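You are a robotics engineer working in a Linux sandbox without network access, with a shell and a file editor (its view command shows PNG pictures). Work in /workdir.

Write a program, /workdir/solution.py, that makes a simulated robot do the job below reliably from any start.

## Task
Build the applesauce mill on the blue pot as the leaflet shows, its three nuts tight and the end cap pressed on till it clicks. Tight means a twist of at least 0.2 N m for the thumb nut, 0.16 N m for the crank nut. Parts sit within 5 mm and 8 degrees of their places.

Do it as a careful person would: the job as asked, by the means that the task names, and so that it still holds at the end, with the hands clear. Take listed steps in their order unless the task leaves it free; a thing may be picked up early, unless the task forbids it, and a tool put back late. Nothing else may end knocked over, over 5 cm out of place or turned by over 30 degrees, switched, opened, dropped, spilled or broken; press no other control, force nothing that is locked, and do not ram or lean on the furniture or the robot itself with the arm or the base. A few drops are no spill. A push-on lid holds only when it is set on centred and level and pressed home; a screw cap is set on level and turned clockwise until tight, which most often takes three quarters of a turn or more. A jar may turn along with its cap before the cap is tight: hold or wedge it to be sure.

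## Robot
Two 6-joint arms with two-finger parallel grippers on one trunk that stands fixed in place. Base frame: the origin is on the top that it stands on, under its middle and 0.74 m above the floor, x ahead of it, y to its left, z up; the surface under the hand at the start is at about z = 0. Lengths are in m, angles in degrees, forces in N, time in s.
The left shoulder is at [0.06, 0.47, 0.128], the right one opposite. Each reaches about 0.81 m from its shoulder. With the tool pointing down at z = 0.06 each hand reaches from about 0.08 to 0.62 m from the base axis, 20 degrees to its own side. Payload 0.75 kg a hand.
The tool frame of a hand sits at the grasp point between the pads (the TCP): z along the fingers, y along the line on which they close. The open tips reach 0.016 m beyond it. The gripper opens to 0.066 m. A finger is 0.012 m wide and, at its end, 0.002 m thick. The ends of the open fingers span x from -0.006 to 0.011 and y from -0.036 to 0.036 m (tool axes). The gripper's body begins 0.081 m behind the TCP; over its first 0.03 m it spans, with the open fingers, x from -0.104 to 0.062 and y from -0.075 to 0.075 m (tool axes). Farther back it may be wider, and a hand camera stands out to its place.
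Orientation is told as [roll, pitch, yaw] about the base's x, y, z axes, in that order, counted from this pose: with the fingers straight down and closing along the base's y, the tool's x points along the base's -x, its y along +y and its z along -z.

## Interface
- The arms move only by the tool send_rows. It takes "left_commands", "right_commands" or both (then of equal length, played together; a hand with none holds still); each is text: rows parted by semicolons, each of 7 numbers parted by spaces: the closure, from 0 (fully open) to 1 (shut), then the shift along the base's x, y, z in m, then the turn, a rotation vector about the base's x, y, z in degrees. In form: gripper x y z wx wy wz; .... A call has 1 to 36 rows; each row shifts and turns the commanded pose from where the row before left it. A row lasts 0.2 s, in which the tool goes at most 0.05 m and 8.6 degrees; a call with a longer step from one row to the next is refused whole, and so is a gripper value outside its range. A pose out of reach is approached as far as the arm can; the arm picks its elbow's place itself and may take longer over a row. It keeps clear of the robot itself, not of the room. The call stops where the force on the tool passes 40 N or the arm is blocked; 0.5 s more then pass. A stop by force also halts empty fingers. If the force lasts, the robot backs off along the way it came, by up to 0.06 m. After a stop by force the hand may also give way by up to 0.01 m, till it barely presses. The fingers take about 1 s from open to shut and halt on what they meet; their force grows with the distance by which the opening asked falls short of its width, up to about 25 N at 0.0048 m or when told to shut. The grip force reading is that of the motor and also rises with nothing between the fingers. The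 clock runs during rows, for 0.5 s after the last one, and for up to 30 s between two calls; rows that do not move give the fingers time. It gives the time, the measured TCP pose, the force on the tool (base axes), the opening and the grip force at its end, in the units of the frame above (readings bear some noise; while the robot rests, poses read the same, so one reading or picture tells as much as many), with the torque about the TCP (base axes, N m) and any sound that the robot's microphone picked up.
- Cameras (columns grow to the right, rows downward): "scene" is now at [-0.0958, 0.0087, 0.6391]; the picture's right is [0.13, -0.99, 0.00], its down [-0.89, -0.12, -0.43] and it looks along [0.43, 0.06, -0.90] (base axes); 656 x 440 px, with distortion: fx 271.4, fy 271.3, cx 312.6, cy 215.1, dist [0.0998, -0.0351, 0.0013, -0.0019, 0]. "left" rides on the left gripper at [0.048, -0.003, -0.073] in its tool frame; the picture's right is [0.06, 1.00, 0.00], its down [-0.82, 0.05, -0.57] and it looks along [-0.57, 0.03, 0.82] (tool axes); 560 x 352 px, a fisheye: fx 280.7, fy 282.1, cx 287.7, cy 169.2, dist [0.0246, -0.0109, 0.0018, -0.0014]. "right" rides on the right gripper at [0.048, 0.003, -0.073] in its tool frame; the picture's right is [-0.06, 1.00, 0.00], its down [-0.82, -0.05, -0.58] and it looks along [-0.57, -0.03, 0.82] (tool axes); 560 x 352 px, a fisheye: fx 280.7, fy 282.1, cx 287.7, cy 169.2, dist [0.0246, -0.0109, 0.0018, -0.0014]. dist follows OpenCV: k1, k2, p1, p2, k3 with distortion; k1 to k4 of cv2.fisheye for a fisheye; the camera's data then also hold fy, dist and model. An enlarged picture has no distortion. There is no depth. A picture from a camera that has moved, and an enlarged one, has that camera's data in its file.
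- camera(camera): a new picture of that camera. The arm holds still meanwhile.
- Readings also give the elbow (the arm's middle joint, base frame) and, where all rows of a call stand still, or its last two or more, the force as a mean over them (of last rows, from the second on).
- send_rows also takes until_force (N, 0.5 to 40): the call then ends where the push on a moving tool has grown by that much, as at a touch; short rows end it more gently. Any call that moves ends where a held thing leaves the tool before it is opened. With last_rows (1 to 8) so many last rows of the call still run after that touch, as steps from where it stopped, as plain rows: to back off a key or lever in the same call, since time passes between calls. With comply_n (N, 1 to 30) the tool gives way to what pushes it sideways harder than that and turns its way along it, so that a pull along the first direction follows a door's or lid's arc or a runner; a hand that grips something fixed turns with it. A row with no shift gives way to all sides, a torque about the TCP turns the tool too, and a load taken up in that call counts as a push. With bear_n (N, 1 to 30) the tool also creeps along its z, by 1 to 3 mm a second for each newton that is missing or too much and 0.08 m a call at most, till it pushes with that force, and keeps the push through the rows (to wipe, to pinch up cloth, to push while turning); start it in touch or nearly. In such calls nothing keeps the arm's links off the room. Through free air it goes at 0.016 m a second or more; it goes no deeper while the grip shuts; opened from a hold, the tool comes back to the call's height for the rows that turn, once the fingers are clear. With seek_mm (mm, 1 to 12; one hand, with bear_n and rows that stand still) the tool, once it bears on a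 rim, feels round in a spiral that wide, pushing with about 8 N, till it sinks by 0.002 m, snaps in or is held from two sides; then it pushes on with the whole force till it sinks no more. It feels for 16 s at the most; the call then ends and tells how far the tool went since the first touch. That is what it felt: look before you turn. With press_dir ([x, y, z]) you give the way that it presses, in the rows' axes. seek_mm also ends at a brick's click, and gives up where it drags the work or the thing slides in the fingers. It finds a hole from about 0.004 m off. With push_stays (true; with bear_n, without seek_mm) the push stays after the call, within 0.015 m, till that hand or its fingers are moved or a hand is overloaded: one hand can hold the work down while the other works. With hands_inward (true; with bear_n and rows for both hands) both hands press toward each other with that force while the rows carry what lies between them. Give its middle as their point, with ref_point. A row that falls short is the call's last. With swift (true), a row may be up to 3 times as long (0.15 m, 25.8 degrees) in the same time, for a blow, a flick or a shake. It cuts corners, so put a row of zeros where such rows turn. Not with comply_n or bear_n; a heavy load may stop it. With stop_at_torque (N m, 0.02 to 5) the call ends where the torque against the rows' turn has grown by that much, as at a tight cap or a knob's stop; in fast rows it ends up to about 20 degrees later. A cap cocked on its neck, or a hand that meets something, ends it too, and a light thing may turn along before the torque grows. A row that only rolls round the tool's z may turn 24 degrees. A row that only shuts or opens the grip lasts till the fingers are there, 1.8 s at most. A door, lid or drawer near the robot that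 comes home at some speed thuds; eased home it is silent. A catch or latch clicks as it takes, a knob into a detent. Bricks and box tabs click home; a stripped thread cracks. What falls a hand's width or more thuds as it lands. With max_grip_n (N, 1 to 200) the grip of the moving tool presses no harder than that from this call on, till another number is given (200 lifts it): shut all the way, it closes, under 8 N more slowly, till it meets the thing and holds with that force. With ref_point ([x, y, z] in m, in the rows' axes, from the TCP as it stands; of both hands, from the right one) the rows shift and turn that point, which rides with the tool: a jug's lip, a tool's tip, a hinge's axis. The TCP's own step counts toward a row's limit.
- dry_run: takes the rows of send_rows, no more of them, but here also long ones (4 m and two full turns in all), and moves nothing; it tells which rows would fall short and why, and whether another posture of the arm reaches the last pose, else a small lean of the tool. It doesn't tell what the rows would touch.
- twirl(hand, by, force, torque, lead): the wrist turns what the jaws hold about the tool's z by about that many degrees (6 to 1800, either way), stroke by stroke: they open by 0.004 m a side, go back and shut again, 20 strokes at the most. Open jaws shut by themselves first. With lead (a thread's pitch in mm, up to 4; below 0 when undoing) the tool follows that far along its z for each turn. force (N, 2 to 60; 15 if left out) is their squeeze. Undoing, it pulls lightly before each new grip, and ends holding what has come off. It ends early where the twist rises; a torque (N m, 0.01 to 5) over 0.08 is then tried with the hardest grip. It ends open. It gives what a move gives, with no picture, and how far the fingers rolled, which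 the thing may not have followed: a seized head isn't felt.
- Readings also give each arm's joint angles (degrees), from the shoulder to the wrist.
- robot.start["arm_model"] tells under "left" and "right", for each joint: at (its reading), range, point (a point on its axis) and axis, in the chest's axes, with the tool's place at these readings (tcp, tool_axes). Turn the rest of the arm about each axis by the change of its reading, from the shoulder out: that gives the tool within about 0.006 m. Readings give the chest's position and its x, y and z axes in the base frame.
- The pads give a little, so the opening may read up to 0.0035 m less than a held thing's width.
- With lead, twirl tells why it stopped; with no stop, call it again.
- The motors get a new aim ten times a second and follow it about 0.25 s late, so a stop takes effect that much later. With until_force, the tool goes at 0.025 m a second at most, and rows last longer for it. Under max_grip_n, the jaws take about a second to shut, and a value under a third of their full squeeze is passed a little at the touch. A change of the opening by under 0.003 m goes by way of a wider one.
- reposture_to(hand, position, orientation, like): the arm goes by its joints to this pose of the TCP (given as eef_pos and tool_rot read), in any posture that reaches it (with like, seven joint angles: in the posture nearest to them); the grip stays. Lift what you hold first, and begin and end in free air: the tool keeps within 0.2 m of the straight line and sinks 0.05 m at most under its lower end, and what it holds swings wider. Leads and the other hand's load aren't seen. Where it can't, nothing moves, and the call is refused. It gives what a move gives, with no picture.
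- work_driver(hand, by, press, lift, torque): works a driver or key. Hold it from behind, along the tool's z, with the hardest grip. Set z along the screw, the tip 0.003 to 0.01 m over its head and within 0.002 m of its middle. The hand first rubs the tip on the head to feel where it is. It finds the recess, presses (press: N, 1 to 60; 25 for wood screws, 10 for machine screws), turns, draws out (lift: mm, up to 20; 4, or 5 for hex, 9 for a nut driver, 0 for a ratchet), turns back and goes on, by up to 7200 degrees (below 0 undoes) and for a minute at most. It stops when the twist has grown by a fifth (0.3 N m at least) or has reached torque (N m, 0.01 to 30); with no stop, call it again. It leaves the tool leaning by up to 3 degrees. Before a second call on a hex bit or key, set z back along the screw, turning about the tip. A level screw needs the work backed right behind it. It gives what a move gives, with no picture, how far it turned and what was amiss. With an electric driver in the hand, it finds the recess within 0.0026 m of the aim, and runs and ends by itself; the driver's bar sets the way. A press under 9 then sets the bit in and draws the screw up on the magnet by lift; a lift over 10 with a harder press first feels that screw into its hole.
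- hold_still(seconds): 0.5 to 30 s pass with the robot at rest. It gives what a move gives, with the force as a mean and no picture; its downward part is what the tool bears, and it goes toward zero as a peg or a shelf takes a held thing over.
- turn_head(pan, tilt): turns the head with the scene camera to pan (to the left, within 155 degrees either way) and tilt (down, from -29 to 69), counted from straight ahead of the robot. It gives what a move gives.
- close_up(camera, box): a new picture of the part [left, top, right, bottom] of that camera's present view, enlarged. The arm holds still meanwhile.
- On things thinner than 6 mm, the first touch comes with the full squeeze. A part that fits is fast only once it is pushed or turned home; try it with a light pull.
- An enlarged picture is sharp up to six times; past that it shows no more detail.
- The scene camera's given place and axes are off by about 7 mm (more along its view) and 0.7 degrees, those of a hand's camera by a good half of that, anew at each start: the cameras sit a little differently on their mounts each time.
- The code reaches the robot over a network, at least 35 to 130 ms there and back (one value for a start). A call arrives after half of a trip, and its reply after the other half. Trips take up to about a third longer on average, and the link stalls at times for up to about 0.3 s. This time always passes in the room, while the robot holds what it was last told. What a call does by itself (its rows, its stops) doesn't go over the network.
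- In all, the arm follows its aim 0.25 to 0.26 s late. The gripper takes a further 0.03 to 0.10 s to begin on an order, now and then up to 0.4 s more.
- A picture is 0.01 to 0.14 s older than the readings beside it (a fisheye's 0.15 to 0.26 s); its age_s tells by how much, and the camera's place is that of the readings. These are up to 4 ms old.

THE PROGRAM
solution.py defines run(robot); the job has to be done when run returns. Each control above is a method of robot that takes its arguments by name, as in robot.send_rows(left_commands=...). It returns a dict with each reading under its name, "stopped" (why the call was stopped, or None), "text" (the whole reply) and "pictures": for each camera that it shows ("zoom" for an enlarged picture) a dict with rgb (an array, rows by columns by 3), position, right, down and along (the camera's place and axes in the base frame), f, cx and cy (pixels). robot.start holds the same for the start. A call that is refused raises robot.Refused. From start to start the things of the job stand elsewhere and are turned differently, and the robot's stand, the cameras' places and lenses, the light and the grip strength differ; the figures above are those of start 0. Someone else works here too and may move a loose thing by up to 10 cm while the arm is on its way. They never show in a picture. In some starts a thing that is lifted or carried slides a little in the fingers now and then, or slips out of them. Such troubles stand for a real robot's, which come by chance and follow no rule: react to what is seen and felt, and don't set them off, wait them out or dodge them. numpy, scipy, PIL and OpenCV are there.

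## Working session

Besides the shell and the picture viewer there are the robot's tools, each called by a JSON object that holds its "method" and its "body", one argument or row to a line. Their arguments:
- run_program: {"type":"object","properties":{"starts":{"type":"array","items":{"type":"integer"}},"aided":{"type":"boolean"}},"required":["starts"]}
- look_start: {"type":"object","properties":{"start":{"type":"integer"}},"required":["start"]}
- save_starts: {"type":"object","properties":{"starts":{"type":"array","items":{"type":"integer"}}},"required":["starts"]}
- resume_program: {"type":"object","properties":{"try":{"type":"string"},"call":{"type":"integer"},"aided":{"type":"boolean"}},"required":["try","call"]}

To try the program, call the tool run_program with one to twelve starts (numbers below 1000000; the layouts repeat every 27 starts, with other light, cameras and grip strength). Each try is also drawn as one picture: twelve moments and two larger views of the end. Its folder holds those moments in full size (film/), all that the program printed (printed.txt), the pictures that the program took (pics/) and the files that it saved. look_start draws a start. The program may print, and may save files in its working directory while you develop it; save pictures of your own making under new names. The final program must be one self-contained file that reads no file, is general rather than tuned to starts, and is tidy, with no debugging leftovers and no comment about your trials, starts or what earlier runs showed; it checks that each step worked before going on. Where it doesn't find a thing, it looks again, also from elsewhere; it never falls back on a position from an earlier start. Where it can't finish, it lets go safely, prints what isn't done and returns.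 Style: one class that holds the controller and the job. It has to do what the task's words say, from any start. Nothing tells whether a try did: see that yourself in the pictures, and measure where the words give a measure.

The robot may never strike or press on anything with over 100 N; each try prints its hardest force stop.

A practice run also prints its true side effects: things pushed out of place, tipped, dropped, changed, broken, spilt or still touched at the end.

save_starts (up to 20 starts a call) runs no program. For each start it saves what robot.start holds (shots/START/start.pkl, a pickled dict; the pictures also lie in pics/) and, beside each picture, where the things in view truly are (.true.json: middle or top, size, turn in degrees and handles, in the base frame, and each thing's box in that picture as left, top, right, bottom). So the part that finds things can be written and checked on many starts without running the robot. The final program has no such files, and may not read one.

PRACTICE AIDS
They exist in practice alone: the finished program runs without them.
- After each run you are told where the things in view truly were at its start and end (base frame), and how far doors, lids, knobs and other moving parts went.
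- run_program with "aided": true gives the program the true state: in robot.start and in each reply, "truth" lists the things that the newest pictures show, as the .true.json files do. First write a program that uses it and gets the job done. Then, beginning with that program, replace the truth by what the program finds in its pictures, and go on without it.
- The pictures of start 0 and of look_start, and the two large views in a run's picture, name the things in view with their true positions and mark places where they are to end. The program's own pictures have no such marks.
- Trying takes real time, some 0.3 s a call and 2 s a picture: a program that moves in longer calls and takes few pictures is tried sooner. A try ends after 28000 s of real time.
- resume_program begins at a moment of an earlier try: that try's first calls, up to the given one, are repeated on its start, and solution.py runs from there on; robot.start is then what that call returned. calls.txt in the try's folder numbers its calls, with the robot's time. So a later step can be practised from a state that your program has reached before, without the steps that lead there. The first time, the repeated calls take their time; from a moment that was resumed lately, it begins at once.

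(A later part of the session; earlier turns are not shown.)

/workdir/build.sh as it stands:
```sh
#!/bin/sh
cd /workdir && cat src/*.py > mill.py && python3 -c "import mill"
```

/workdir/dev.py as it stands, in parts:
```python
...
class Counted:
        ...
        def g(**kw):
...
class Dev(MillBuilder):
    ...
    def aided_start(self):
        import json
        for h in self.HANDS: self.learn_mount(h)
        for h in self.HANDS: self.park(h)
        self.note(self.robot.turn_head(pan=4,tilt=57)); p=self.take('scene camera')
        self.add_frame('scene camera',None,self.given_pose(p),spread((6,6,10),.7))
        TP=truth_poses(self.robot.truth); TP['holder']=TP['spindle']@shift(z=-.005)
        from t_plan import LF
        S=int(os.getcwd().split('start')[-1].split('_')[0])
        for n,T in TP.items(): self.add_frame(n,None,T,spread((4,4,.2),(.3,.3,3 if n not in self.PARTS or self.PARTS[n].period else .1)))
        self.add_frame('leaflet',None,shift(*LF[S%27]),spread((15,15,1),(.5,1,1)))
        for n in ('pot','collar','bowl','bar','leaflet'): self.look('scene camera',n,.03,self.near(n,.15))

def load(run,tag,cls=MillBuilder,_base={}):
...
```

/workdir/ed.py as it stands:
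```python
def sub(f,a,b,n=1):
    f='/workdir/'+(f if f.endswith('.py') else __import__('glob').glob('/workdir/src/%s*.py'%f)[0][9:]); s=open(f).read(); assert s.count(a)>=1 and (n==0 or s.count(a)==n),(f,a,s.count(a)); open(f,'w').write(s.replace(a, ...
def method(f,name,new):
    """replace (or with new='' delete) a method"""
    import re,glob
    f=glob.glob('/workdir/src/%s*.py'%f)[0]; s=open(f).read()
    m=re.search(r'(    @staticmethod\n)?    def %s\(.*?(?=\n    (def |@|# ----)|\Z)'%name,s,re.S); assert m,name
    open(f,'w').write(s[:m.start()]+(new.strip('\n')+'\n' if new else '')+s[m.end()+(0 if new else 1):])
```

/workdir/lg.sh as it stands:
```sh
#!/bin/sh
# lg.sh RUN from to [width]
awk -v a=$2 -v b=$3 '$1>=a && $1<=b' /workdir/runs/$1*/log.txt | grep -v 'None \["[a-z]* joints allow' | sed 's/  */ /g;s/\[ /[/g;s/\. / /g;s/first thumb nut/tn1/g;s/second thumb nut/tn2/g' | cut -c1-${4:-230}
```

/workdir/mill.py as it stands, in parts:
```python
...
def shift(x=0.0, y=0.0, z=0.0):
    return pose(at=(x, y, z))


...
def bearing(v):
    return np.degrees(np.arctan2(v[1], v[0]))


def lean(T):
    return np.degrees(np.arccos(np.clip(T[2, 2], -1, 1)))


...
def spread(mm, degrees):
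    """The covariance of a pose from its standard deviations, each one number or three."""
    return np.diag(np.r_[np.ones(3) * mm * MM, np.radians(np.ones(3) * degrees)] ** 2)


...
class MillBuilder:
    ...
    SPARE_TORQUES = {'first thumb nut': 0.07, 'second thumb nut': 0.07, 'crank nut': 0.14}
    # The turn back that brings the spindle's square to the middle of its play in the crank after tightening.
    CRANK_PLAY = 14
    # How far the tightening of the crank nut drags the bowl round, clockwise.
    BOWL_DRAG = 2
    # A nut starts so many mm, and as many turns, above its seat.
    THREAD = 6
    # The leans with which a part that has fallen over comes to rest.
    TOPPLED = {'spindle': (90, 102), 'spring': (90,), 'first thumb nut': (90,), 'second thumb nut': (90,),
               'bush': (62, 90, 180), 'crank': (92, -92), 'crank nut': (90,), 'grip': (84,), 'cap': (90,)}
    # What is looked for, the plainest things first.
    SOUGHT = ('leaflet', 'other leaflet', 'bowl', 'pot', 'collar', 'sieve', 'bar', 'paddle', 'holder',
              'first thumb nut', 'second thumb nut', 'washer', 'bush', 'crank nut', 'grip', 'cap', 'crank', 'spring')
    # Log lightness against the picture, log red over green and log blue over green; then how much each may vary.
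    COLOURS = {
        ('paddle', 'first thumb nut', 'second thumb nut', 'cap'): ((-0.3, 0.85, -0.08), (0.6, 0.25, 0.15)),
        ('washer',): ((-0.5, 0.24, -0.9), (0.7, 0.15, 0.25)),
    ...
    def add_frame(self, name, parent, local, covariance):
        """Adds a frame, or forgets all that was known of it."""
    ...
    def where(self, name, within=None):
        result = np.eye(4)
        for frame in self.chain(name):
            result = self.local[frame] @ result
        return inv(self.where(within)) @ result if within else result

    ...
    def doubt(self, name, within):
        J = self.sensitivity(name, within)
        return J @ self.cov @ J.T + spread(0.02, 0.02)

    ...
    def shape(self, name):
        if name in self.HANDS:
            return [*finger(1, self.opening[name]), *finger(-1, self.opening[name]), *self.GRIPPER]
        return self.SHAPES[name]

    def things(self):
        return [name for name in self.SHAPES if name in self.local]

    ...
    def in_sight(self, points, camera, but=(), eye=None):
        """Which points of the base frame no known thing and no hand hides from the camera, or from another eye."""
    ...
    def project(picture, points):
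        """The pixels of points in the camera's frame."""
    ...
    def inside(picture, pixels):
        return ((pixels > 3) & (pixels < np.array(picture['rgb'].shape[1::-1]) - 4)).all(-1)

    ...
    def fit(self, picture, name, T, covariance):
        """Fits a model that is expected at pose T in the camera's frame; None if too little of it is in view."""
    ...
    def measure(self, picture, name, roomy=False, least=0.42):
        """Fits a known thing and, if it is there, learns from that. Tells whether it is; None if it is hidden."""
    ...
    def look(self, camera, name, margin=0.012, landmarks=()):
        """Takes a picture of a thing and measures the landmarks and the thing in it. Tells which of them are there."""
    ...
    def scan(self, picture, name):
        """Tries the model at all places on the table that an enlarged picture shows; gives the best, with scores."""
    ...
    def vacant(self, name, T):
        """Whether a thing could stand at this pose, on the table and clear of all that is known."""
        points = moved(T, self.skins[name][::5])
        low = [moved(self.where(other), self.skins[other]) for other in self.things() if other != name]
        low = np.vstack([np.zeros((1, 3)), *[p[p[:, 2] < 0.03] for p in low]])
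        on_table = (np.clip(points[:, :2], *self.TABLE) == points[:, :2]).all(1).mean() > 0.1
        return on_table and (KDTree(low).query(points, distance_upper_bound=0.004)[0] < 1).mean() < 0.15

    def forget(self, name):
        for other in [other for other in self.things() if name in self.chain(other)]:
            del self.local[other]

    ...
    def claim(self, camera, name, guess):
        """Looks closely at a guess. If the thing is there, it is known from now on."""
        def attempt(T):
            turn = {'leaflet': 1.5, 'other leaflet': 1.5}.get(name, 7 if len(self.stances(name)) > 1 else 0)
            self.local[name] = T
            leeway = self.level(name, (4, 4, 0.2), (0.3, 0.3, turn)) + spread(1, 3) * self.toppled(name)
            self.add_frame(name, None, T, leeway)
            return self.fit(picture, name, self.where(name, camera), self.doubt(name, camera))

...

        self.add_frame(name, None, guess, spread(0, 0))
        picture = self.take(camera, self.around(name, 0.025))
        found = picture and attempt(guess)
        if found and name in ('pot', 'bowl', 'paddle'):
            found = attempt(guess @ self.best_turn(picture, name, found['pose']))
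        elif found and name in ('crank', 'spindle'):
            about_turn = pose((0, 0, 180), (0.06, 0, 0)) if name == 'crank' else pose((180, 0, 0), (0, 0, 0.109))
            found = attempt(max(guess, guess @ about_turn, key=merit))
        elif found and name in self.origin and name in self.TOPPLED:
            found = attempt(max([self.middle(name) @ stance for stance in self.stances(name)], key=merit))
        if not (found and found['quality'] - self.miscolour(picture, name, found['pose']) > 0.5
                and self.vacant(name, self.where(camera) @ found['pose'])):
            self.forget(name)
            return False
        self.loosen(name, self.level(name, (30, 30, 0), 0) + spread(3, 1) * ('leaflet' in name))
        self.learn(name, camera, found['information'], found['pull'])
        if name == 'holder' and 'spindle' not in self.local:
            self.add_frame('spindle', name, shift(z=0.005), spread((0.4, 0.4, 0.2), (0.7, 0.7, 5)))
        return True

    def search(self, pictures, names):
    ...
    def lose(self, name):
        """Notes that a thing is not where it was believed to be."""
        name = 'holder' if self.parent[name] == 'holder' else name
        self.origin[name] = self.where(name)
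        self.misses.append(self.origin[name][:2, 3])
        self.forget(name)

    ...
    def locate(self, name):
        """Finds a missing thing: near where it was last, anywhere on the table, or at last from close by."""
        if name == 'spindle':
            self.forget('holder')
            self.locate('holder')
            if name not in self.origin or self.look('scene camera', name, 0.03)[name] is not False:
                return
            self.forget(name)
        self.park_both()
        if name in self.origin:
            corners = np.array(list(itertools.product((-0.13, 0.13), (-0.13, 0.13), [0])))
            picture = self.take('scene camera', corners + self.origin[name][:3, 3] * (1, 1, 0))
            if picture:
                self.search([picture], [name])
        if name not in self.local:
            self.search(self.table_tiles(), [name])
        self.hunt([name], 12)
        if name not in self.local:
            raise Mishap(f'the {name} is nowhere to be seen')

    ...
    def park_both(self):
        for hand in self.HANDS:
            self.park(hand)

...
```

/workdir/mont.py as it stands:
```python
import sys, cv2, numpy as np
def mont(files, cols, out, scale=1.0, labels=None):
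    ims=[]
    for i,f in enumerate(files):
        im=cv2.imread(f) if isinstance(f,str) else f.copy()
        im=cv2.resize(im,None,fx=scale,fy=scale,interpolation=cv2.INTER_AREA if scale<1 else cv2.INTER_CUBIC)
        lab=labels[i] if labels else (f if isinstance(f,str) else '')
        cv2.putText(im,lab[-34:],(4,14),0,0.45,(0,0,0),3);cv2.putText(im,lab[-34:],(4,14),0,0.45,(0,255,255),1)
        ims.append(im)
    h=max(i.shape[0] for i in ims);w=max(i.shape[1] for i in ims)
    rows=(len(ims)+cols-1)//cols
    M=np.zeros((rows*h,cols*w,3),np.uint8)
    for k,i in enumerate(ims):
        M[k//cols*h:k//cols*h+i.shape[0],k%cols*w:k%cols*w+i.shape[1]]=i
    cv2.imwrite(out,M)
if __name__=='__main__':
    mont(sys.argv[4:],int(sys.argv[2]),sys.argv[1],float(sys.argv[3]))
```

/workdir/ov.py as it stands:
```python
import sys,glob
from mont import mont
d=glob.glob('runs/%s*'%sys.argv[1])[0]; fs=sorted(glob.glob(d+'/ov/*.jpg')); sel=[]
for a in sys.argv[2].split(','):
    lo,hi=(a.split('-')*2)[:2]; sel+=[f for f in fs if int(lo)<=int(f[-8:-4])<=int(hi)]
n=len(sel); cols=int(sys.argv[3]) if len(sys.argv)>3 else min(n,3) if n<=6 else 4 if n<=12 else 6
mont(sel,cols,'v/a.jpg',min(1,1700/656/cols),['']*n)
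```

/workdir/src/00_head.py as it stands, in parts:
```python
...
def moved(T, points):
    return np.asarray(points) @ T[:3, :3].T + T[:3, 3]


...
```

```bash
cd /workdir && cat > t7.py <<'EOF'
from dev import *
import glob
P=np.array([[0.103,0.379,0.007]]); ims=[]
for f in sorted(glob.glob('runs/042_start327/st/p*.pkl')):
    n=int(f[-8:-4])
    if n<365: continue
    m=load('042_start327',n); c=m.pic['camera']; q=moved(inv(m.where(c)),P); px=m.project(m.pic,q)
    if q[0,2]>0 and m.inside(m.pic,px)[0]:
        print(n,c,px.round(),m.in_sight(P,c),m.where(c)[:3,3])
        if len(ims)<9 and (c!='scene camera' or n<370):
            im=cv2.cvtColor(m.pic['rgb'],cv2.COLOR_RGB2BGR); cv2.circle(im,tuple(px[0].astype(int)),40,(0,255,0),1); cv2.putText(im,str(n),(5,20),0,.6,(0,255,255),2)
            s=520/max(im.shape); im=cv2.resize(im,None,fx=s,fy=s); o=np.zeros((520,520,3),np.uint8); o[:im.shape[0],:im.shape[1]]=im; ims.append(o)
ims+=[ims[0]*0]*(-len(ims)%3)
cv2.imwrite('v/a.jpg',np.vstack([np.hstack(ims[i:i+3]) for i in range(0,len(ims),3)]))
EOF
OMP_NUM_THREADS=1 python3 t7.py
```

```text
367 scene camera [[308. 304.]] [False] [-0.08  0.01  0.65]
368 scene camera [[310. 249.]] [False] [-0.08  0.01  0.65]
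380 left camera [[175. 143.]] [False] [0.1  0.42 0.35]
396 left camera [[194. 116.]] [False] [0.1  0.4  0.33]
410 left camera [[277. 266.]] [False] [-0.08  0.38  0.35]
446 scene camera [[310. 249.]] [False] [-0.08  0.01  0.65]
454 scene camera [[308. 304.]] [False] [-0.08  0.01  0.65]
455 scene camera [[310. 249.]] [False] [-0.08  0.01  0.65]
463 left camera [[402.  87.]] [False] [0.13 0.47 0.35]
464 left camera [[20. 95.]] [False] [0.13 0.47 0.35]
467 left camera [[365. 309.]] [False] [0.37 0.52 0.32]
520 left camera [[478. 314.]] [False] [-0.16  0.31  0.27]
521 left camera [[113. 354.]] [False] [-0.16  0.31  0.27]
523 left camera [[550. 176.]] [False] [0.1  0.46 0.36]
524 left camera [[168. 185.]] [False] [0.1  0.46 0.36]
533 scene camera [[310. 249.]] [False] [-0.08  0.01  0.65]
541 scene camera [[308. 304.]] [False] [-0.08  0.01  0.65]
542 scene camera [[310. 249.]] [False] [-0.08  0.01  0.65]
552 left camera [[411. 102.]] [False] [0.12 0.46 0.31]
553 left camera [[ 29. 111.]] [False] [0.12 0.46 0.31]
595 left camera [[278. 290.]] [False] [-0.11  0.38  0.29]
608 left camera [[  7. 156.]] [False] [-0.1   0.52  0.25]
618 left camera [[317.  31.]] [False] [0.08 0.27 0.33]
627 scene camera [[310. 249.]] [False] [-0.08  0.01  0.65]
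635 scene camera [[308. 304.]] [False] [-0.08  0.01  0.65]
636 scene camera [[310. 249.]] [False] [-0.08  0.01  0.65]
650 left camera [[406. 177.]] [False] [0.12 0.5  0.35]
651 left camera [[ 23. 186.]] [False] [0.12 0.5  0.35]
658 left camera [[180.   9.]] [False] [0.26 0.45 0.34]
730 scene camera [[310. 249.]] [False] [-0.08  0.01  0.65]
738 scene camera [[308. 304.]] [False] [-0.08  0.01  0.65]
739 scene camera [[310. 249.]] [False] [-0.08  0.01  0.65]
754 left camera [[521.  33.]] [False] [0.13 0.43 0.36]
755 left camera [[139.  41.]] [False] [0.13 0.43 0.36]
762 left camera [[231. 215.]] [False] [0.28 0.58 0.31]
821 left camera [[554. 136.]] [False] [0.09 0.44 0.37]
822 left camera [[172. 145.]] [False] [0.09 0.44 0.37]
832 scene camera [[310. 249.]] [False] [-0.08  0.01  0.65]
```

View /workdir/v/a.jpg

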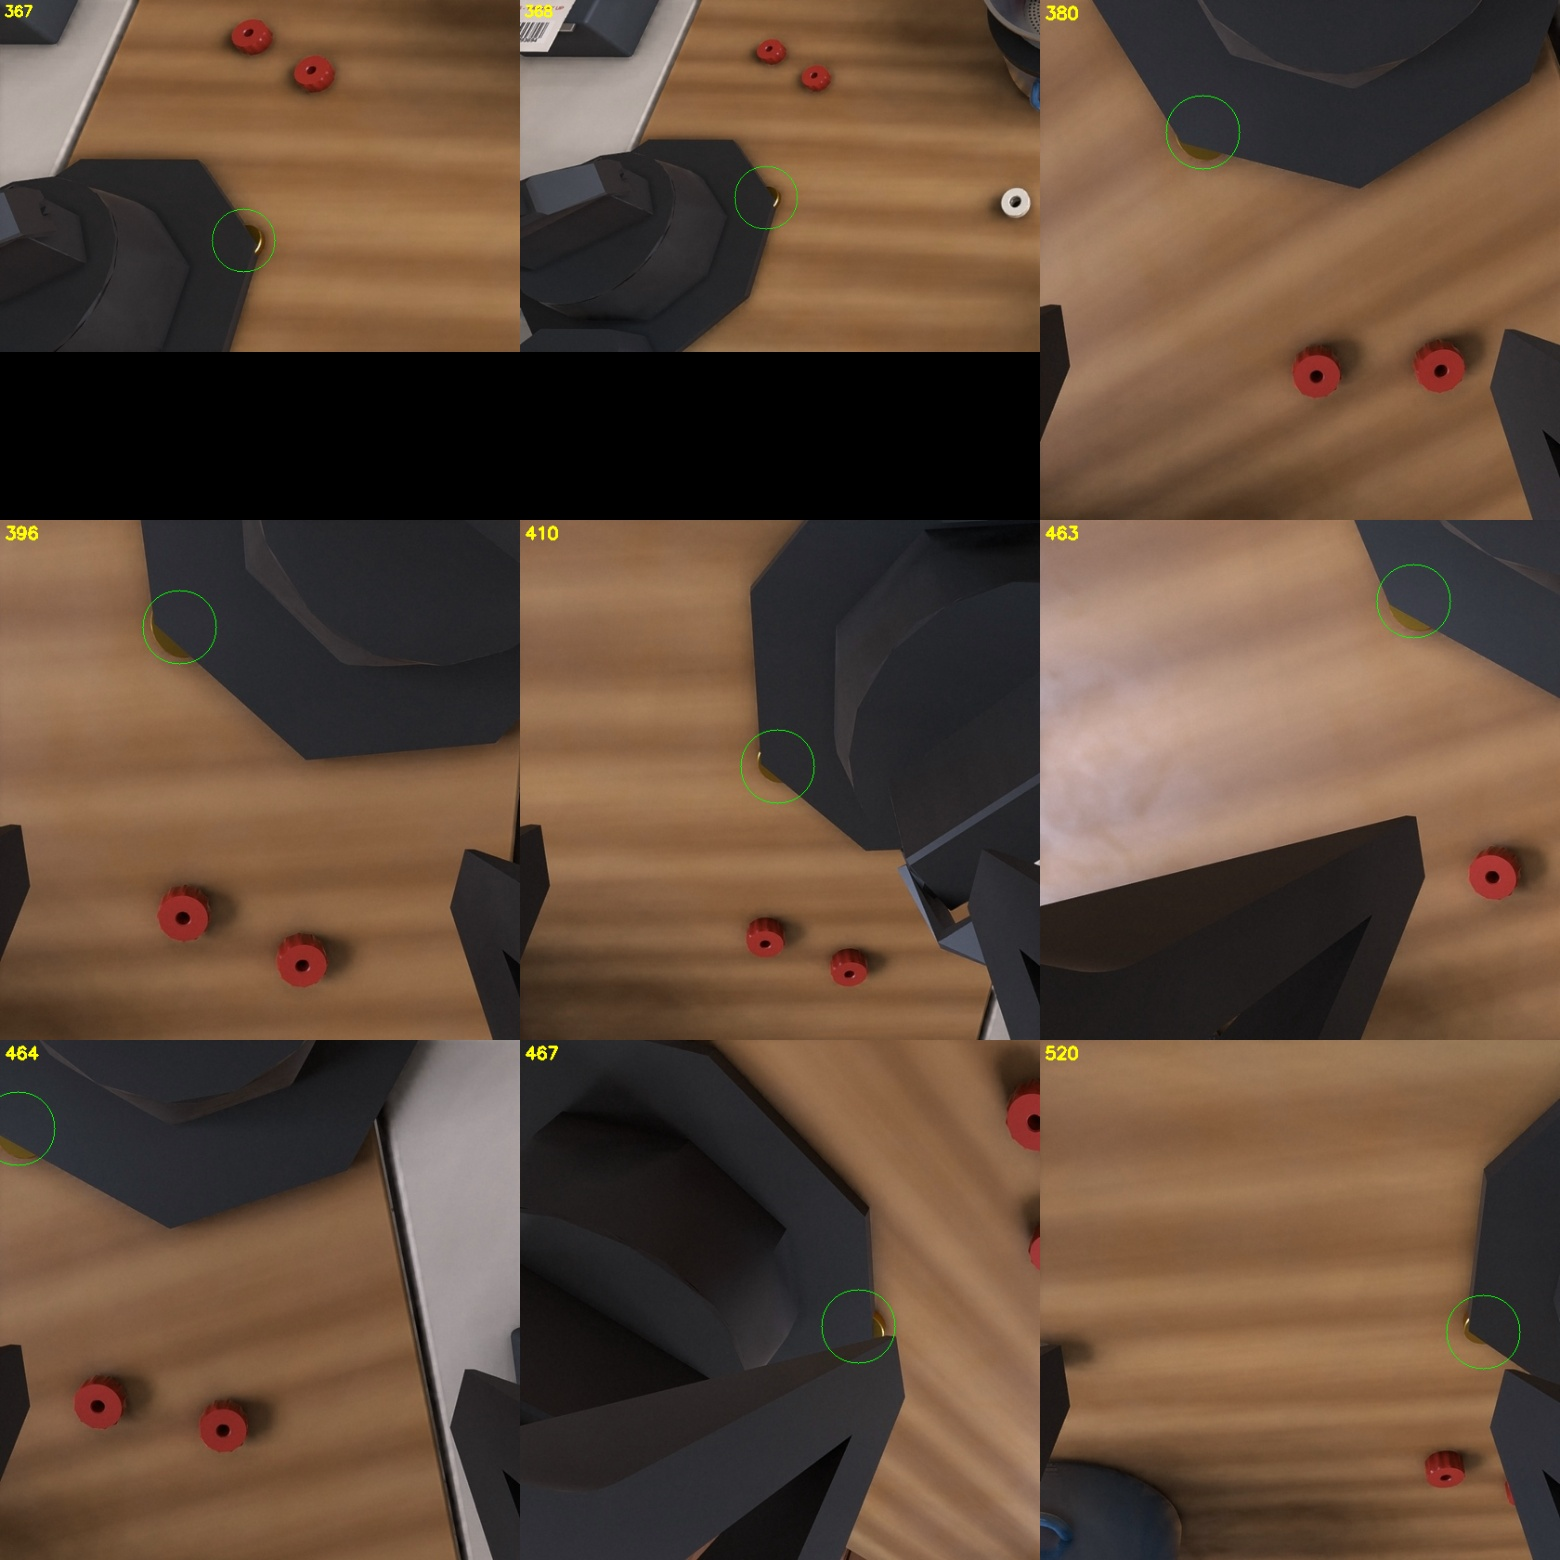

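```bash
cd /workdir && ./lg.sh 042_start322 128 235 200 | grep -vE "PIC [0-9]+ (scene|left|right) $" | head -70; ./lg.sh 042_start322 235 1040 200 | grep -E "CLAIM.*True|MISHAP|CLAIM (holder|spindle) \[0.4[0-9]* -0.3" | head -40
```

```text
129 171 PIC 129 scene bowl q0.80 s3.1 n674; collar q0.76 s1.0 n253; pot q0.86 s1.3 n131; sieve* q0.80 s1.1 n255
129 171 off [0.28 0.2 0.95 -0.18 0.08 0.09]
129 171 TRUE pot [0.312, 0.062, 0.04] yaw -173.0 tilt 0 [0.0, 0.08] | est [319 60.4 0.4] yaw 6.5 tilt 0.6
129 171 TRUE collar [0.312, 0.061, 0.083] yaw -42.0 tilt 0 [0.074, 0.092] | est [319 58.8 73.9] yaw 50.7 tilt 0.6
129 171 TRUE bowl [0.312, 0.061, 0.125] yaw -148.0 tilt 0 [0.074, 0.175] | est [319.2 58.5 73.9] yaw 31.2 tilt 0.6
129 171 TRUE sieve [0.313, 0.061, 0.089] yaw 83.0 tilt 0 [0.078, 0.1] | est [319.4 58.8 77.9] yaw 16.3 tilt 0.6
129 171 SAVE before spindle wall 281
129 171 PICK spindle right tilt 15
130 175 mv r 12 err [0 -2.1 0.6] lead [0.2 0.8 -0.4 0.1 -0.2 0.1] F [-7.8, -2.8, -2.3] op 0.0658
131 175 PIC 131 right holder q0.90 s2.5 n182; spindle q0.68 s1.1 n328
132 178 mv r 4 err [0.4 0.7 0.8] lead [0.1 0.7 0.4 -0.1 -0.1 0.1] F [1.0, -0.7, 4.5] op 0.0244
133 178 PIC 133 right spindle q0.65 s1.5 n465
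134 179 mv r 1 err [0.1 0 0.3] lead [-0 0.7 0.4 -0.1 -0.1 -0.1] F [1.6, -0.2, 5.3] op 0.0244
135 181 mv r 5 err [0.1 -0.9 -1.3] lead [-0.2 0.7 0.2 0.1 0.1 -0.1] F [2.3, 0.6, 4.8] op 0.0244
136 182 mv r 1 err [-0.3 -0.3 -2.2] lead [-0 0.5 0.2 -0.1 -0.2 -0.1] F [-3.6, -0.3, 2.3] op 0.0244
137 183 mv r 1 err [-0.6 -0 -2.7] lead [0.1 -1.1 0.2 -0.1 -0 0.2] F [11.1, 2.7, -0.8] op 0.0244
139 186 mv r 4 err [-1.8 -0 -4.6] lead [-0.1 -0.8 -0.4 0.1 0.1 -0.1] F [0.0, 0.0, -8.6] op 0.0088
140 186 PIC 140 right spindle q0.56 s0.6 n316
141 188 mv r 2 err [0.1 -0.1 0.4] lead [0 -0.8 -0.3 -0 0.1 0.1] F [-0.5, 0.0, -7.6] op 0.0088
141 188 HELD spindle [-1.75 0.49 -2.24 -0.46 -0.53 0.16] 0.0088
141 188 SAVE held spindle wall 298
142 190 TEXT send_rows stopped in row 7 (right hand): the held thing left the tool; the commanded pose is now the measured one ['stopped in row 7 (right hand): the held thing left the tool; the comman
142 190 MISHAP RuntimeError('the right arm was stopped: stopped in row 7 (right hand): the held thing left the tool; the commanded pose is now the measured one')
142 190 SAVE mishap 142 wall 300
148 199 mv r 12 err [1.1 -1.2 0.3] lead [-0 -0.6 0.4 0.1 0.2 0 ] F [7.5, -2.8, 4.8] op 0.0121
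155 200 REVIEW 7s []
157 200 PIC 157 scene collar q0.91 s1.6 n238; sieve q0.84 s0.8 n169; pot q0.85 s0.9 n81; bowl q0.84 s2.0 n764
157 200 SAVE before spindle wall 319
164 200 CLAIM holder [0.39 -0.45] False q0.33 c0.00
164 200 PIC 164 scene holder! q0.33 s1.3 n195
165 200 CLAIM holder [0.7 -0.19] False q0.36 c0.00
165 200 PIC 165 scene holder! q0.36 s1.9 n176
166 200 CLAIM holder [0.66 -0.18] False q0.28 c0.00
166 200 PIC 166 scene holder! q0.28 s1.5 n179
167 200 CLAIM holder [0.63 -0.18] False q0.28 c0.00
167 200 PIC 167 scene holder! q0.28 s1.0 n182
168 213 mv l 14 err [1.1 0.8 -0 ] lead [-0.2 0.8 -0 -0.1 0 0.1] F [-21.1, 5.0, -10.5] op 0.066
172 213 CLAIM holder [0.53 0.1 ] False q0.16 c0.00
172 213 PIC 172 left holder! q0.16 s0.4 n398
173 213 CLAIM holder [0.45 0.1 ] False q0.13 c0.00
173 213 PIC 173 left holder! q0.13 s0.7 n304
174 213 CLAIM holder [0.53 0.16] False q0.21 c0.00
174 213 PIC 174 left holder! q0.21 s1.5 n312
175 213 CLAIM holder [0.52 0.12] False q0.36 c0.00
175 213 PIC 175 left holder! q0.36 s1.7 n330
176 220 mv l 16 err [0.3 0.2 -2.1] lead [0.2 -0.4 -0 0.1 0.2 -0 ] F [4.1, 1.8, 5.1] op 0.066
180 220 CLAIM holder [0.2 0.5] False q0.34 c0.00
180 220 PIC 180 left holder! q0.34 s0.4 n381
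181 220 CLAIM holder [0.24 0.5 ] False q0.30 c0.00
181 220 PIC 181 left holder! q0.30 s0.6 n315
182 220 CLAIM holder [0.25 0.5 ] False q0.26 c0.00
182 220 PIC 182 left holder! q0.26 s1.4 n319
183 220 CLAIM holder [0.3 0.5] False q0.28 c0.00
183 220 PIC 183 left holder! q0.28 s1.0 n375
184 225 mv l 6 err [-1.7 -1.6 -0.7] lead [-0.1 0.6 -0.4 -0 -0.2 -0.1] F [-5.3, -2.4, -4.4] op 0.066
186 233 mv r 14 err [-0.1 0.6 -0.1] lead [-0 0.7 -0.4 0.1 0.1 -0.1] F [-7.8, -0.5, -8.2] op 0.0658
190 233 CLAIM holder [0.32 -0.46] False q0.20 c0.00
190 233 PIC 190 right holder! q0.20 s0.3 n327
191 233 CLAIM holder [0.13 -0.29] False q0.01 c0.00
191 233 PIC 191 right holder! q0.01 s0.6 n190
192 233 CLAIM holder [0.32 -0.45] False q0.18 c0.00
192 233 PIC 192 right holder! q0.18 s0.5 n305
193 233 CLAIM holder [0.32 -0.48] False q0.19 c0.00
193 233 PIC 193 right holder! q0.19 s0.3 n324
194 242 mv r 14 err [-0.7 -0.5 0.7] lead [-0 -0.6 0.4 -0.1 -0.1 0.1] F [5.5, -2.6, 2.3] op 0.0658
196 247 mv l 12 err [0.3 -0.3 -1.2] lead [-0.1 0.8 -0.2 -0.1 -0 0.1] F [-17.4, -2.4, -9.8] op 0.066
200 247 CLAIM holder [0.72 0.56] False q0.34 c0.06
200 247 PIC 200 left holder! q0.34 s0.8 n312
201 247 CLAIM holder [0.71 0.5 ] False q0.34 c0.00
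201 247 PIC 201 left holder! q0.34 s0.5 n418
378 460 MISHAP RuntimeError('the holder is nowhere to be seen')
447 522 CLAIM holder [0.45 -0.3 ] False q0.18 c0.00
448 522 CLAIM holder [0.46 -0.36] False q0.42 c0.00
539 620 MISHAP RuntimeError('the holder is nowhere to be seen')
713 793 CLAIM holder [0.46 -0.36] False q0.34 c0.00
714 793 CLAIM holder [0.4 -0.33] False q0.41 c0.00
715 793 CLAIM holder [0.42 -0.38] False q0.36 c0.01
717 793 CLAIM holder [0.45 -0.33] False q0.39 c0.00
717 793 MISHAP RuntimeError('the holder is nowhere to be seen')
779 850 CLAIM holder [0.45 -0.3 ] False q0.29 c0.00
783 850 CLAIM holder [0.45 -0.32] False q0.22 c0.00
784 850 CLAIM holder [0.46 -0.33] False q0.21 c0.00
834 907 CLAIM holder [0.05 0.28] True q0.61 c0.08
866 941 CLAIM spindle [0.46 -0.36] False q0.46 c0.00
869 941 CLAIM spindle [0.48 -0.37] False q0.25 c0.00
1021 1137 CLAIM spindle [0.43 -0.33] False q0.42 c0.00
1021 1137 MISHAP RuntimeError('the spindle is nowhere to be seen')
```

```bash
cd /workdir && python3 ov.py 042_start322 140,158,448,713,714,717,783,866,1021 3
```

```text
(no output)
```

View /workdir/v/a.jpg

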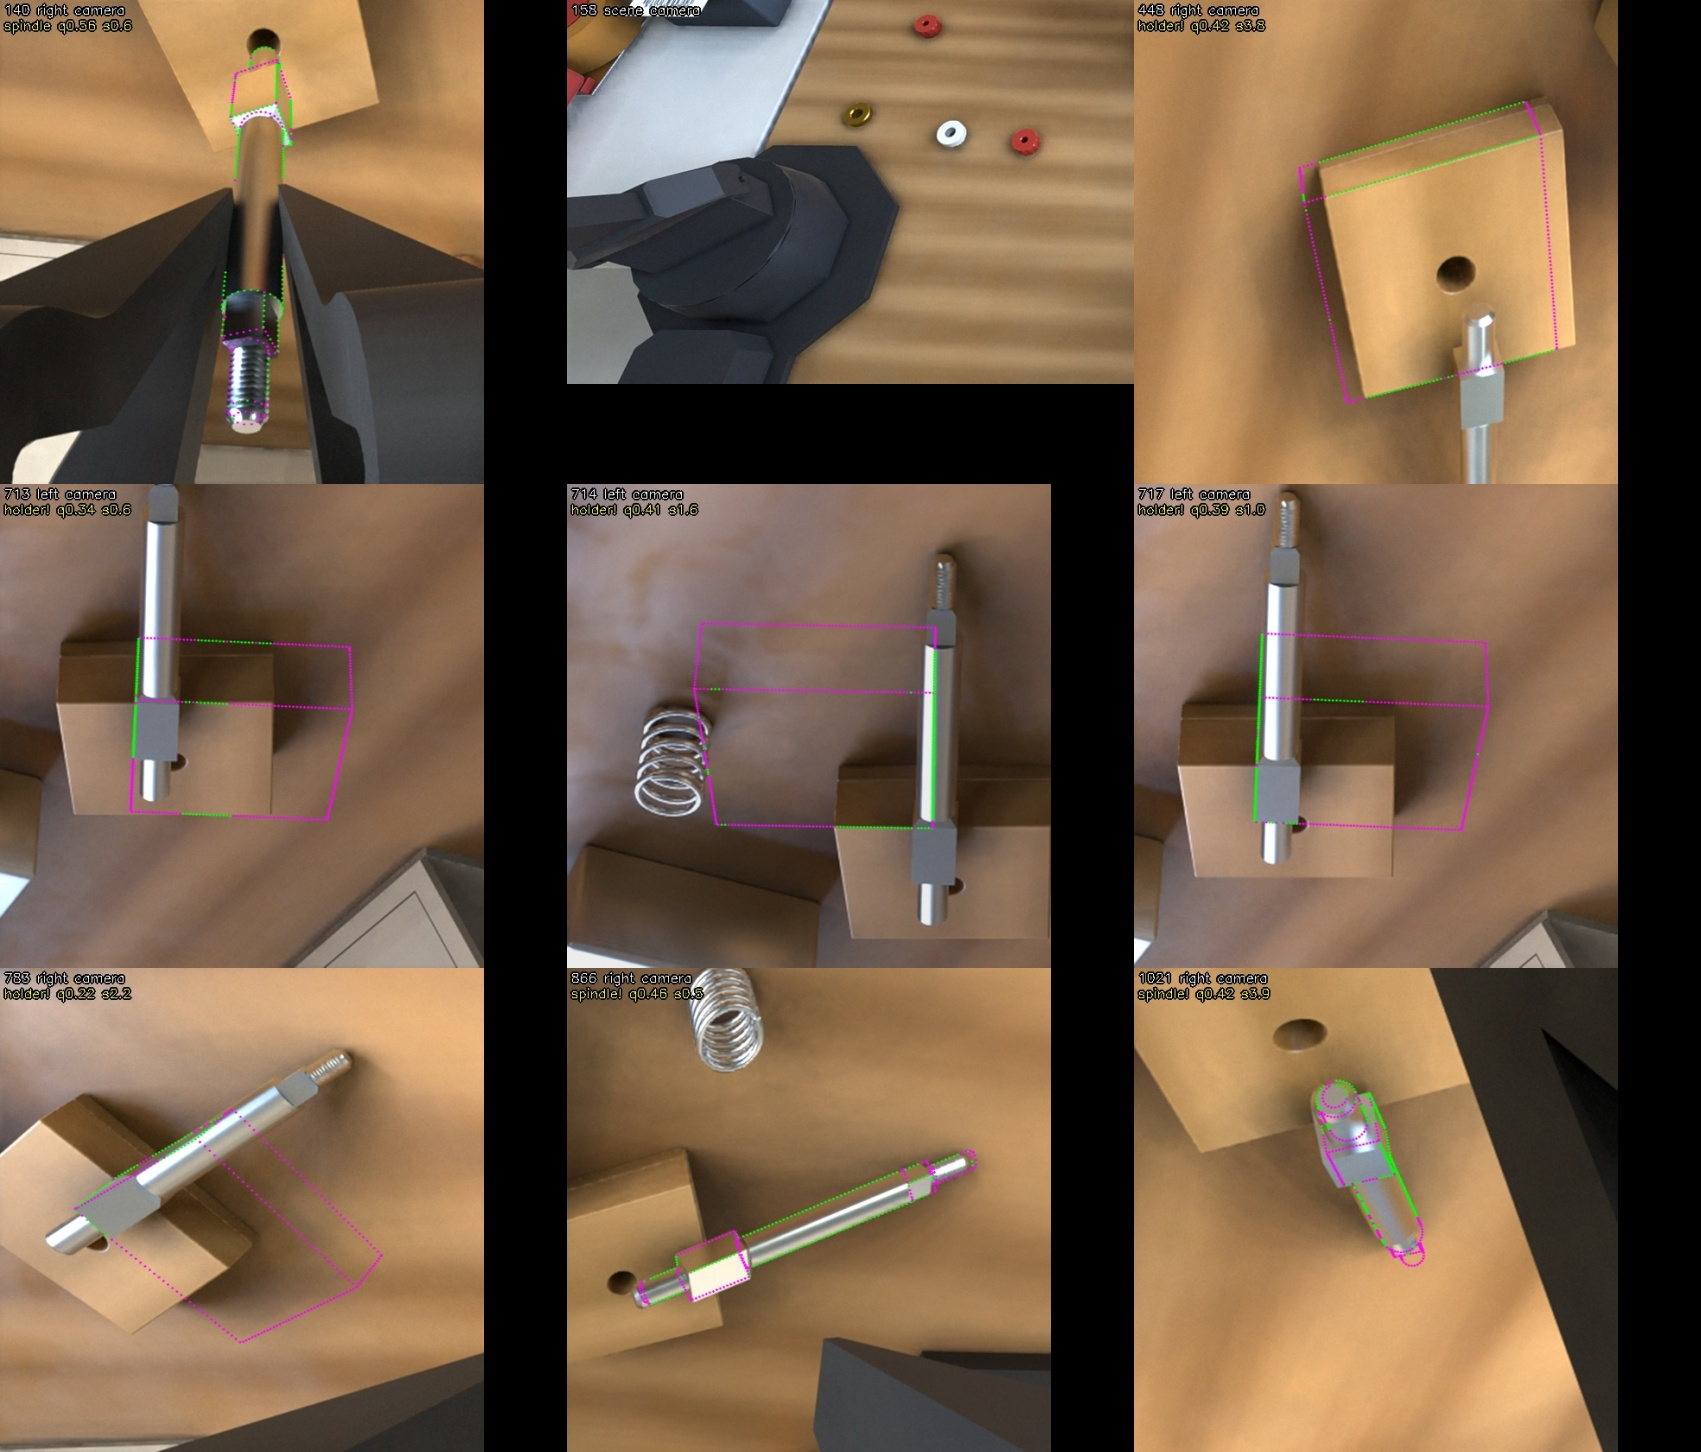

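```bash
cd /workdir && cat drop.py | head -20; for d in runs/02[6-9]* runs/03* runs/04*; do [ -f $d/log.txt ] && awk -v d=${d#runs/} '/ PICK /{p=$4" "$5; n++} /MISHAP.*left the tool/{printf "%s:%s#%d  ", d,p,n}' $d/log.txt; done; echo; ls -d runs/02[6-9]* runs/03* runs/04* | wc -l; ./lg.sh 042_start322 201 220 200 | grep -vE "PIC [0-9]+ (scene|left|right) $" | tail -22
```

```text
import sys; sys.path.insert(0,'/workdir')
from dev import *
class Drop(Dev):
    def tr(self,tag,name):
        self.take('scene camera')
        for t in self.robot.truth:
            if NAMES.get(t['name'])==name: self.log('TR',tag,name,t['centre'],'yaw',t['yaw'],'tilt',t['tilt'],*([(self.middle(name)[:2,3]).round(3),'lean %.0f top to %.0f'%(lean(self.where(name)),bearing(self.where(name)[:,2]))] if name in self.local else []))
    def topple(self,name,rng):
        T=self.where(name)
        _,hand,grasp,_=min((self.best_move(h,name,[T],[T],.05,self.TILTS) for h in self.HANDS),key=lambda m:m[0])
        self.pick(hand,name,grasp); tool=self.where(hand)
        if name=='spindle': goal=shift(*rng.normal(0,.006,2),.01)@tool
        else:
            relief=self.relief(); tool=self.raised(hand,tool,.07)
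            goals=[stepped(tool,np.r_[0,0,0,55*spin(a)[:3,0]]) for a in (rng.uniform(0,360,8) if name!='crank' else self.heading(name)+np.array([0,180]))]
            goal=min(goals,key=lambda g:self.strain(hand,g,.03,0,relief)>40)
        self.follow(hand,self.line(self.where(hand),tool,.02)+self.line(tool,goal,.02))
        self.open_to(hand,self.opening[hand]+.008); self.lose(name); self.send(hand,[],rest=5)
        self.aim[hand]=self.aim[hand]; self.recover(); self.tr('fell',name)
    def right(self,name):
038_start288:crank right#16  039_start291:first thumb#13  040_start310:collar right#1  041_start312:bowl left#2  041_start312:sieve left#4  041_start312:sieve left#5  042_start322:spindle right#4  042_start324:bar left#11  042_start331:bar left#11  042_start333:collar right#1  
72
201 247 CLAIM holder [0.71 0.5 ] False q0.34 c0.00
201 247 PIC 201 left holder! q0.34 s0.5 n418
202 247 CLAIM holder [0.7 0.5] False q0.35 c0.00
202 247 PIC 202 left holder! q0.35 s3.7 n405
203 247 CLAIM holder [0.67 0.5 ] False q0.29 c0.00
203 247 PIC 203 left holder! q0.29 s0.7 n402
204 253 mv l 12 err [0.4 -0.2 -0.1] lead [0.2 -0.6 0.4 0 -0.2 0.1] F [6.6, 2.9, 5.2] op 0.066
206 261 mv r 14 err [0.8 -0.4 0.1] lead [0.2 0.7 0.3 0.1 0.1 -0.1] F [1.5, -0.4, 5.6] op 0.0658
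210 261 CLAIM holder [-0.03 -0.12] True q0.76 c0.00
210 261 PIC 210 right holder q0.76 s4.3 n95
211 261 PIC 211 scene spindle! q0.10 s0.5 n262
212 270 mv r 14 err [1.4 1.6 -0.9] lead [-0.2 -0.6 -0.4 -0.1 0.2 -0.1] F [1.8, -0.2, -3.0] op 0.0658
215 270 CLAIM spindle [0.46 -0.37] True q0.57 c0.00
215 270 PIC 215 scene spindle q0.57 s1.9 n197
215 270 PICK spindle right tilt 60
216 280 mv r 21 err [0.8 0.7 -1.1] lead [0.2 0.5 0.4 -0.1 -0.2 -0.1] F [3.1, 2.3, 3.9] op 0.0658
217 280 PIC 217 right spindle! q0.18 s1.7 n309
218 280 PIC 218 right spindle! q0.23 s1.9 n228
218 280 MISHAP RuntimeError('the spindle is not where it was')
218 280 SAVE mishap 218 wall 423
```

```bash
cd /workdir && python3 ov.py 042_start322 210,215,217,218 4; cat stash.sh; sed -n 20,60p drop.py
```

```text
#!/bin/sh
# moves the bulky folders of all runs out of /workdir
for d in /workdir/runs/*/; do for s in st ov pics; do
  if [ -d $d$s ] && [ ! -L $d$s ]; then t=/tmp/big/$(basename $d); mkdir -p $t; mv $d$s $t/; ln -s $t/$s $d$s; fi
done; done
    def right(self,name):
        if name not in self.local: self.locate(name)
        self.tr('found',name)
        for i in range(3):
            if self.toppled(name) and not (i and name=='spindle'):
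                self.stand_up(name); self.park_both(); self.tr('moved',name)
def run(robot):
    m=Drop(robot); S=int(os.getcwd().split('start')[-1].split('_')[0]); rng=np.random.default_rng(S)
    m.persist(m.survey)
    others=['spring','first thumb nut','bush','crank nut','grip','cap']
    for name in ['crank',others[S%6],others[(S+3+S//6%2)%6]]:
        try: m.setbacks=0; m.topple(name,rng)
        except Exception as e: m.report(e); m.persist(m.recover); continue
        m.mishaps=0; m.log('RESULT',name,m.persist(m.right,name))
    for name in ('collar','bowl','sieve'): m.persist(m.add_part,name)
    m.topple('spindle',rng); m.mishaps=6
    m.log('RESULT','spindle',m.persist(m.add_part,'spindle')); m.tr('end','spindle')
```

View /workdir/v/a.jpg

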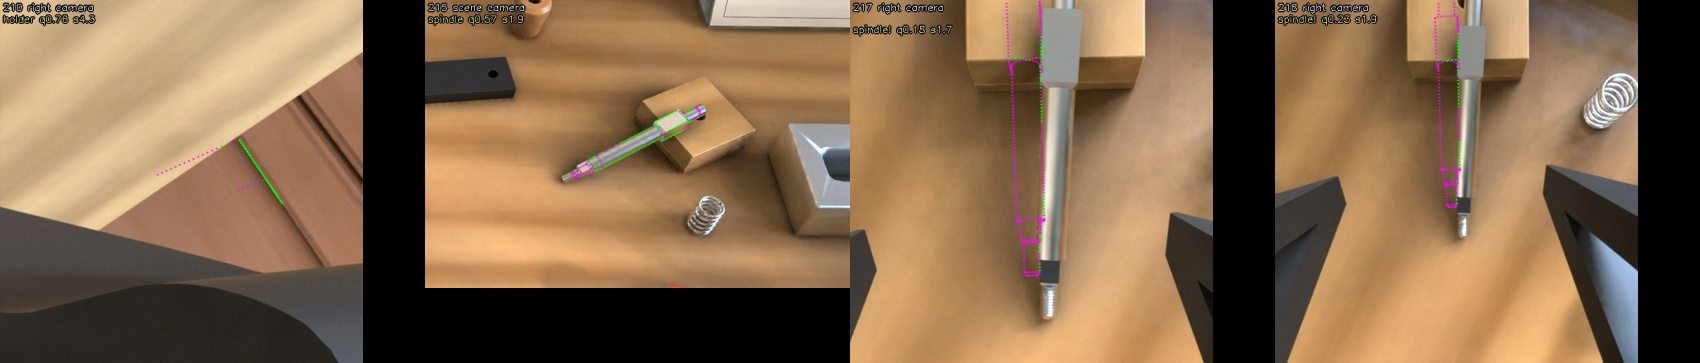

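```bash
cd /workdir; ls runs | sed 's/_start.*//' | uniq -c; for d in runs/038_start288 runs/039_start291; do n=$(grep -m1 "MISHAP.*left the tool" $d/log.txt | cut -d' ' -f1); ./lg.sh ${d#runs/} $((n-2)) $((n+70)) 150 | grep -E "CLAIM|PICK|MISHAP|HELD|MOVED" | head -14; done
```

```text
      1 002
      1 004
     12 037
     12 038
     12 039
     12 040
     12 041
     12 042
723 1007 MISHAP RuntimeError('the crank is not in the fingers')
725 1010 MISHAP RuntimeError('the left arm was stopped: stopped in row 1 (right hand): the held thing left the tool; the commanded pose is now the mea
742 1022 CLAIM crank [0.6 0.03] False q0.38 c0.01
743 1022 CLAIM crank [0.49 -0.05] True q0.73 c0.00
743 1022 PICK crank right tilt 5
752 1043 HELD crank [-0.67 -0.12 -1.12 0.1 -0.03 0.47] 0.0149
760 1061 PICK crank left tilt 15
773 1086 HELD crank [-0.03 0.03 0.84 -0 0.08 0 ] 0.0149
794 1121 PICK crank nut left tilt 15
459 681 MISHAP RuntimeError('the left arm was stopped: stopped in row 14 (left hand): the held thing left the tool; the commanded pose is now the meas
```

```bash
cd /workdir && cat > e6.py <<'EOF'
from ed import *
sub('50',"""        if name == 'spindle':
            self.forget('holder')
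            self.locate('holder')
            if name not in self.origin or self.look('scene camera', name, 0.03)[name] is not False:
                return
            self.forget(name)
        self.park_both()
""","""        self.park_both()
        if name == 'spindle':
            if 'holder' not in self.local:
                return self.locate('holder')
            self.expect_spindle()
            if self.look('scene camera', name, 0.03)[name]:
                return
            self.forget(name)
""")
sub('50',"""            self.add_frame('spindle', name, shift(z=0.005), spread((0.4, 0.4, 0.2), (0.7, 0.7, 5)))
        return True
""","""            self.expect_spindle()
        return True

    def expect_spindle(self):
        self.add_frame('spindle', 'holder', shift(z=0.005), spread((0.4, 0.4, 0.2), (0.7, 0.7, 5)))
""")
sub('50',"""        name = 'holder' if self.parent[name] == 'holder' else name
""","""        name = 'holder' if self.parent[name] == 'holder' and name not in self.origin else name
""")
sub('50',"""            found = attempt(max(guess, guess @ about_turn, key=merit))
""","""            slides = [shift(*guess[:2, 0 if name == 'crank' else 2] * d) for d in (0, -0.012, 0.012)]
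            found = attempt(max([slide @ T for T in (guess, guess @ about_turn) for slide in slides], key=merit))
""")
sub('00',"'spindle': (90, 102),","'spindle': (90, 102, 107),")
EOF
python3 e6.py; ./build.sh; awk 'length>120' mill.py; cat > t7.py <<'EOF'
from dev import *
R='042_start322'
h=load(R,140).where('holder'); print(h[:3,3])
class M(MillBuilder):
    def take(self,c,p=None): return self.pic
def get(n):
    m=load(R,n,M); m.add_frame('holder',None,h,spread(1,1)); m.forget('spindle'); m.setbacks=1; return m
m=get(214); g=sorted(m.scan(m.pic,'spindle'),key=lambda g:-g[0])[:6]
for s,T in g: print(round(s,2),T[:3,3].round(3),round(lean(T)),round(bearing(T[:,2])),m.vacant('spindle',T))
for s,T in g[:3]:
    m=get(215); r=m.claim('scene camera','spindle',T); print(r)
    if not r: continue
    W=m.where('spindle'); print(moved(W,(0,0,.0545)).round(4)*1e3,lean(W),bearing(W[:,2]))
    k=load(R,217,M); k.add_frame('holder',None,h,spread(1,1)); k.local['spindle']=m.local['spindle']
    print(np.sqrt(np.diag(k.doubt('spindle','right camera')))*[1e3,1e3,1e3,57,57,57])
    for i in range(3):
        k2=load(R,217,M); k2.__dict__.update(local=dict(k.local),cov=k.cov.copy(),parent=k.parent); r=k2.measure(k.pic,'spindle',True); W=k2.where('spindle'); f=k2.fit(k.pic,'spindle',k2.where('spindle','right camera'),k2.doubt('spindle','right camera'))
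        print('  ',r,round(f['quality'],2),moved(W,(0,0,.0545)).round(4)*1e3,lean(W),bearing(W[:,2]))
EOF
OMP_NUM_THREADS=1 python3 t7.py
```

```text
[ 0.44 -0.37  0.  ]
0.35 [ 0.46 -0.37  0.01] 90 120 False
0.34 [ 0.51 -0.56  0.03] 107 66 True
0.34 [ 0.45 -0.37  0.03] 102 114 False
0.33 [ 0.53 -0.39  0.03] 102 -78 True
0.32 [ 0.51 -0.56  0.03] 107 66 True
0.32 [ 0.52 -0.4   0.03] 107 -72 True
False
False
False
```

```bash
cd /workdir && cat > e6.py <<'EOF'
from ed import *
sub('50',"""        low = [moved(self.where(other), self.skins[other]) for other in self.things() if other != name]
""","""        others = set(self.things()) - {name, 'holder' if name == 'spindle' else name}
        low = [moved(self.where(other), self.skins[other]) for other in others]
""")
EOF
python3 e6.py; ./build.sh; OMP_NUM_THREADS=1 python3 t7.py
```

```text
[ 0.44 -0.37  0.  ]
0.35 [ 0.46 -0.37  0.01] 90 120 True
0.34 [ 0.51 -0.56  0.03] 107 66 True
0.34 [ 0.45 -0.37  0.03] 102 114 True
0.33 [ 0.53 -0.39  0.03] 102 -78 True
0.32 [ 0.51 -0.56  0.03] 107 66 True
0.32 [ 0.52 -0.4   0.03] 107 -72 True
True
[ 430.  -319.7    0.9] 94.91205751689695 117.745775544632
[1.57 2.46 1.76 1.43 0.6  1.23]
   False 0.25 [ 430.  -319.7    0.9] 94.91205751689695 117.745775544632
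   False 0.25 [ 430.  -319.7    0.9] 94.91205751689695 117.745775544632
   False 0.26 [ 430.  -319.7    0.9] 94.91205751689695 117.745775544632
False
True
[ 426.8 -321.2    8.8] 108.00281140802511 111.57834097811363
[1.53 2.39 1.8  1.43 0.6  1.23]
   False 0.31 [ 426.8 -321.2    8.8] 108.00281140802511 111.57834097811363
   False 0.32 [ 426.8 -321.2    8.8] 108.00281140802511 111.57834097811363
   False 0.41 [ 426.8 -321.2    8.8] 108.00281140802511 111.57834097811363
```

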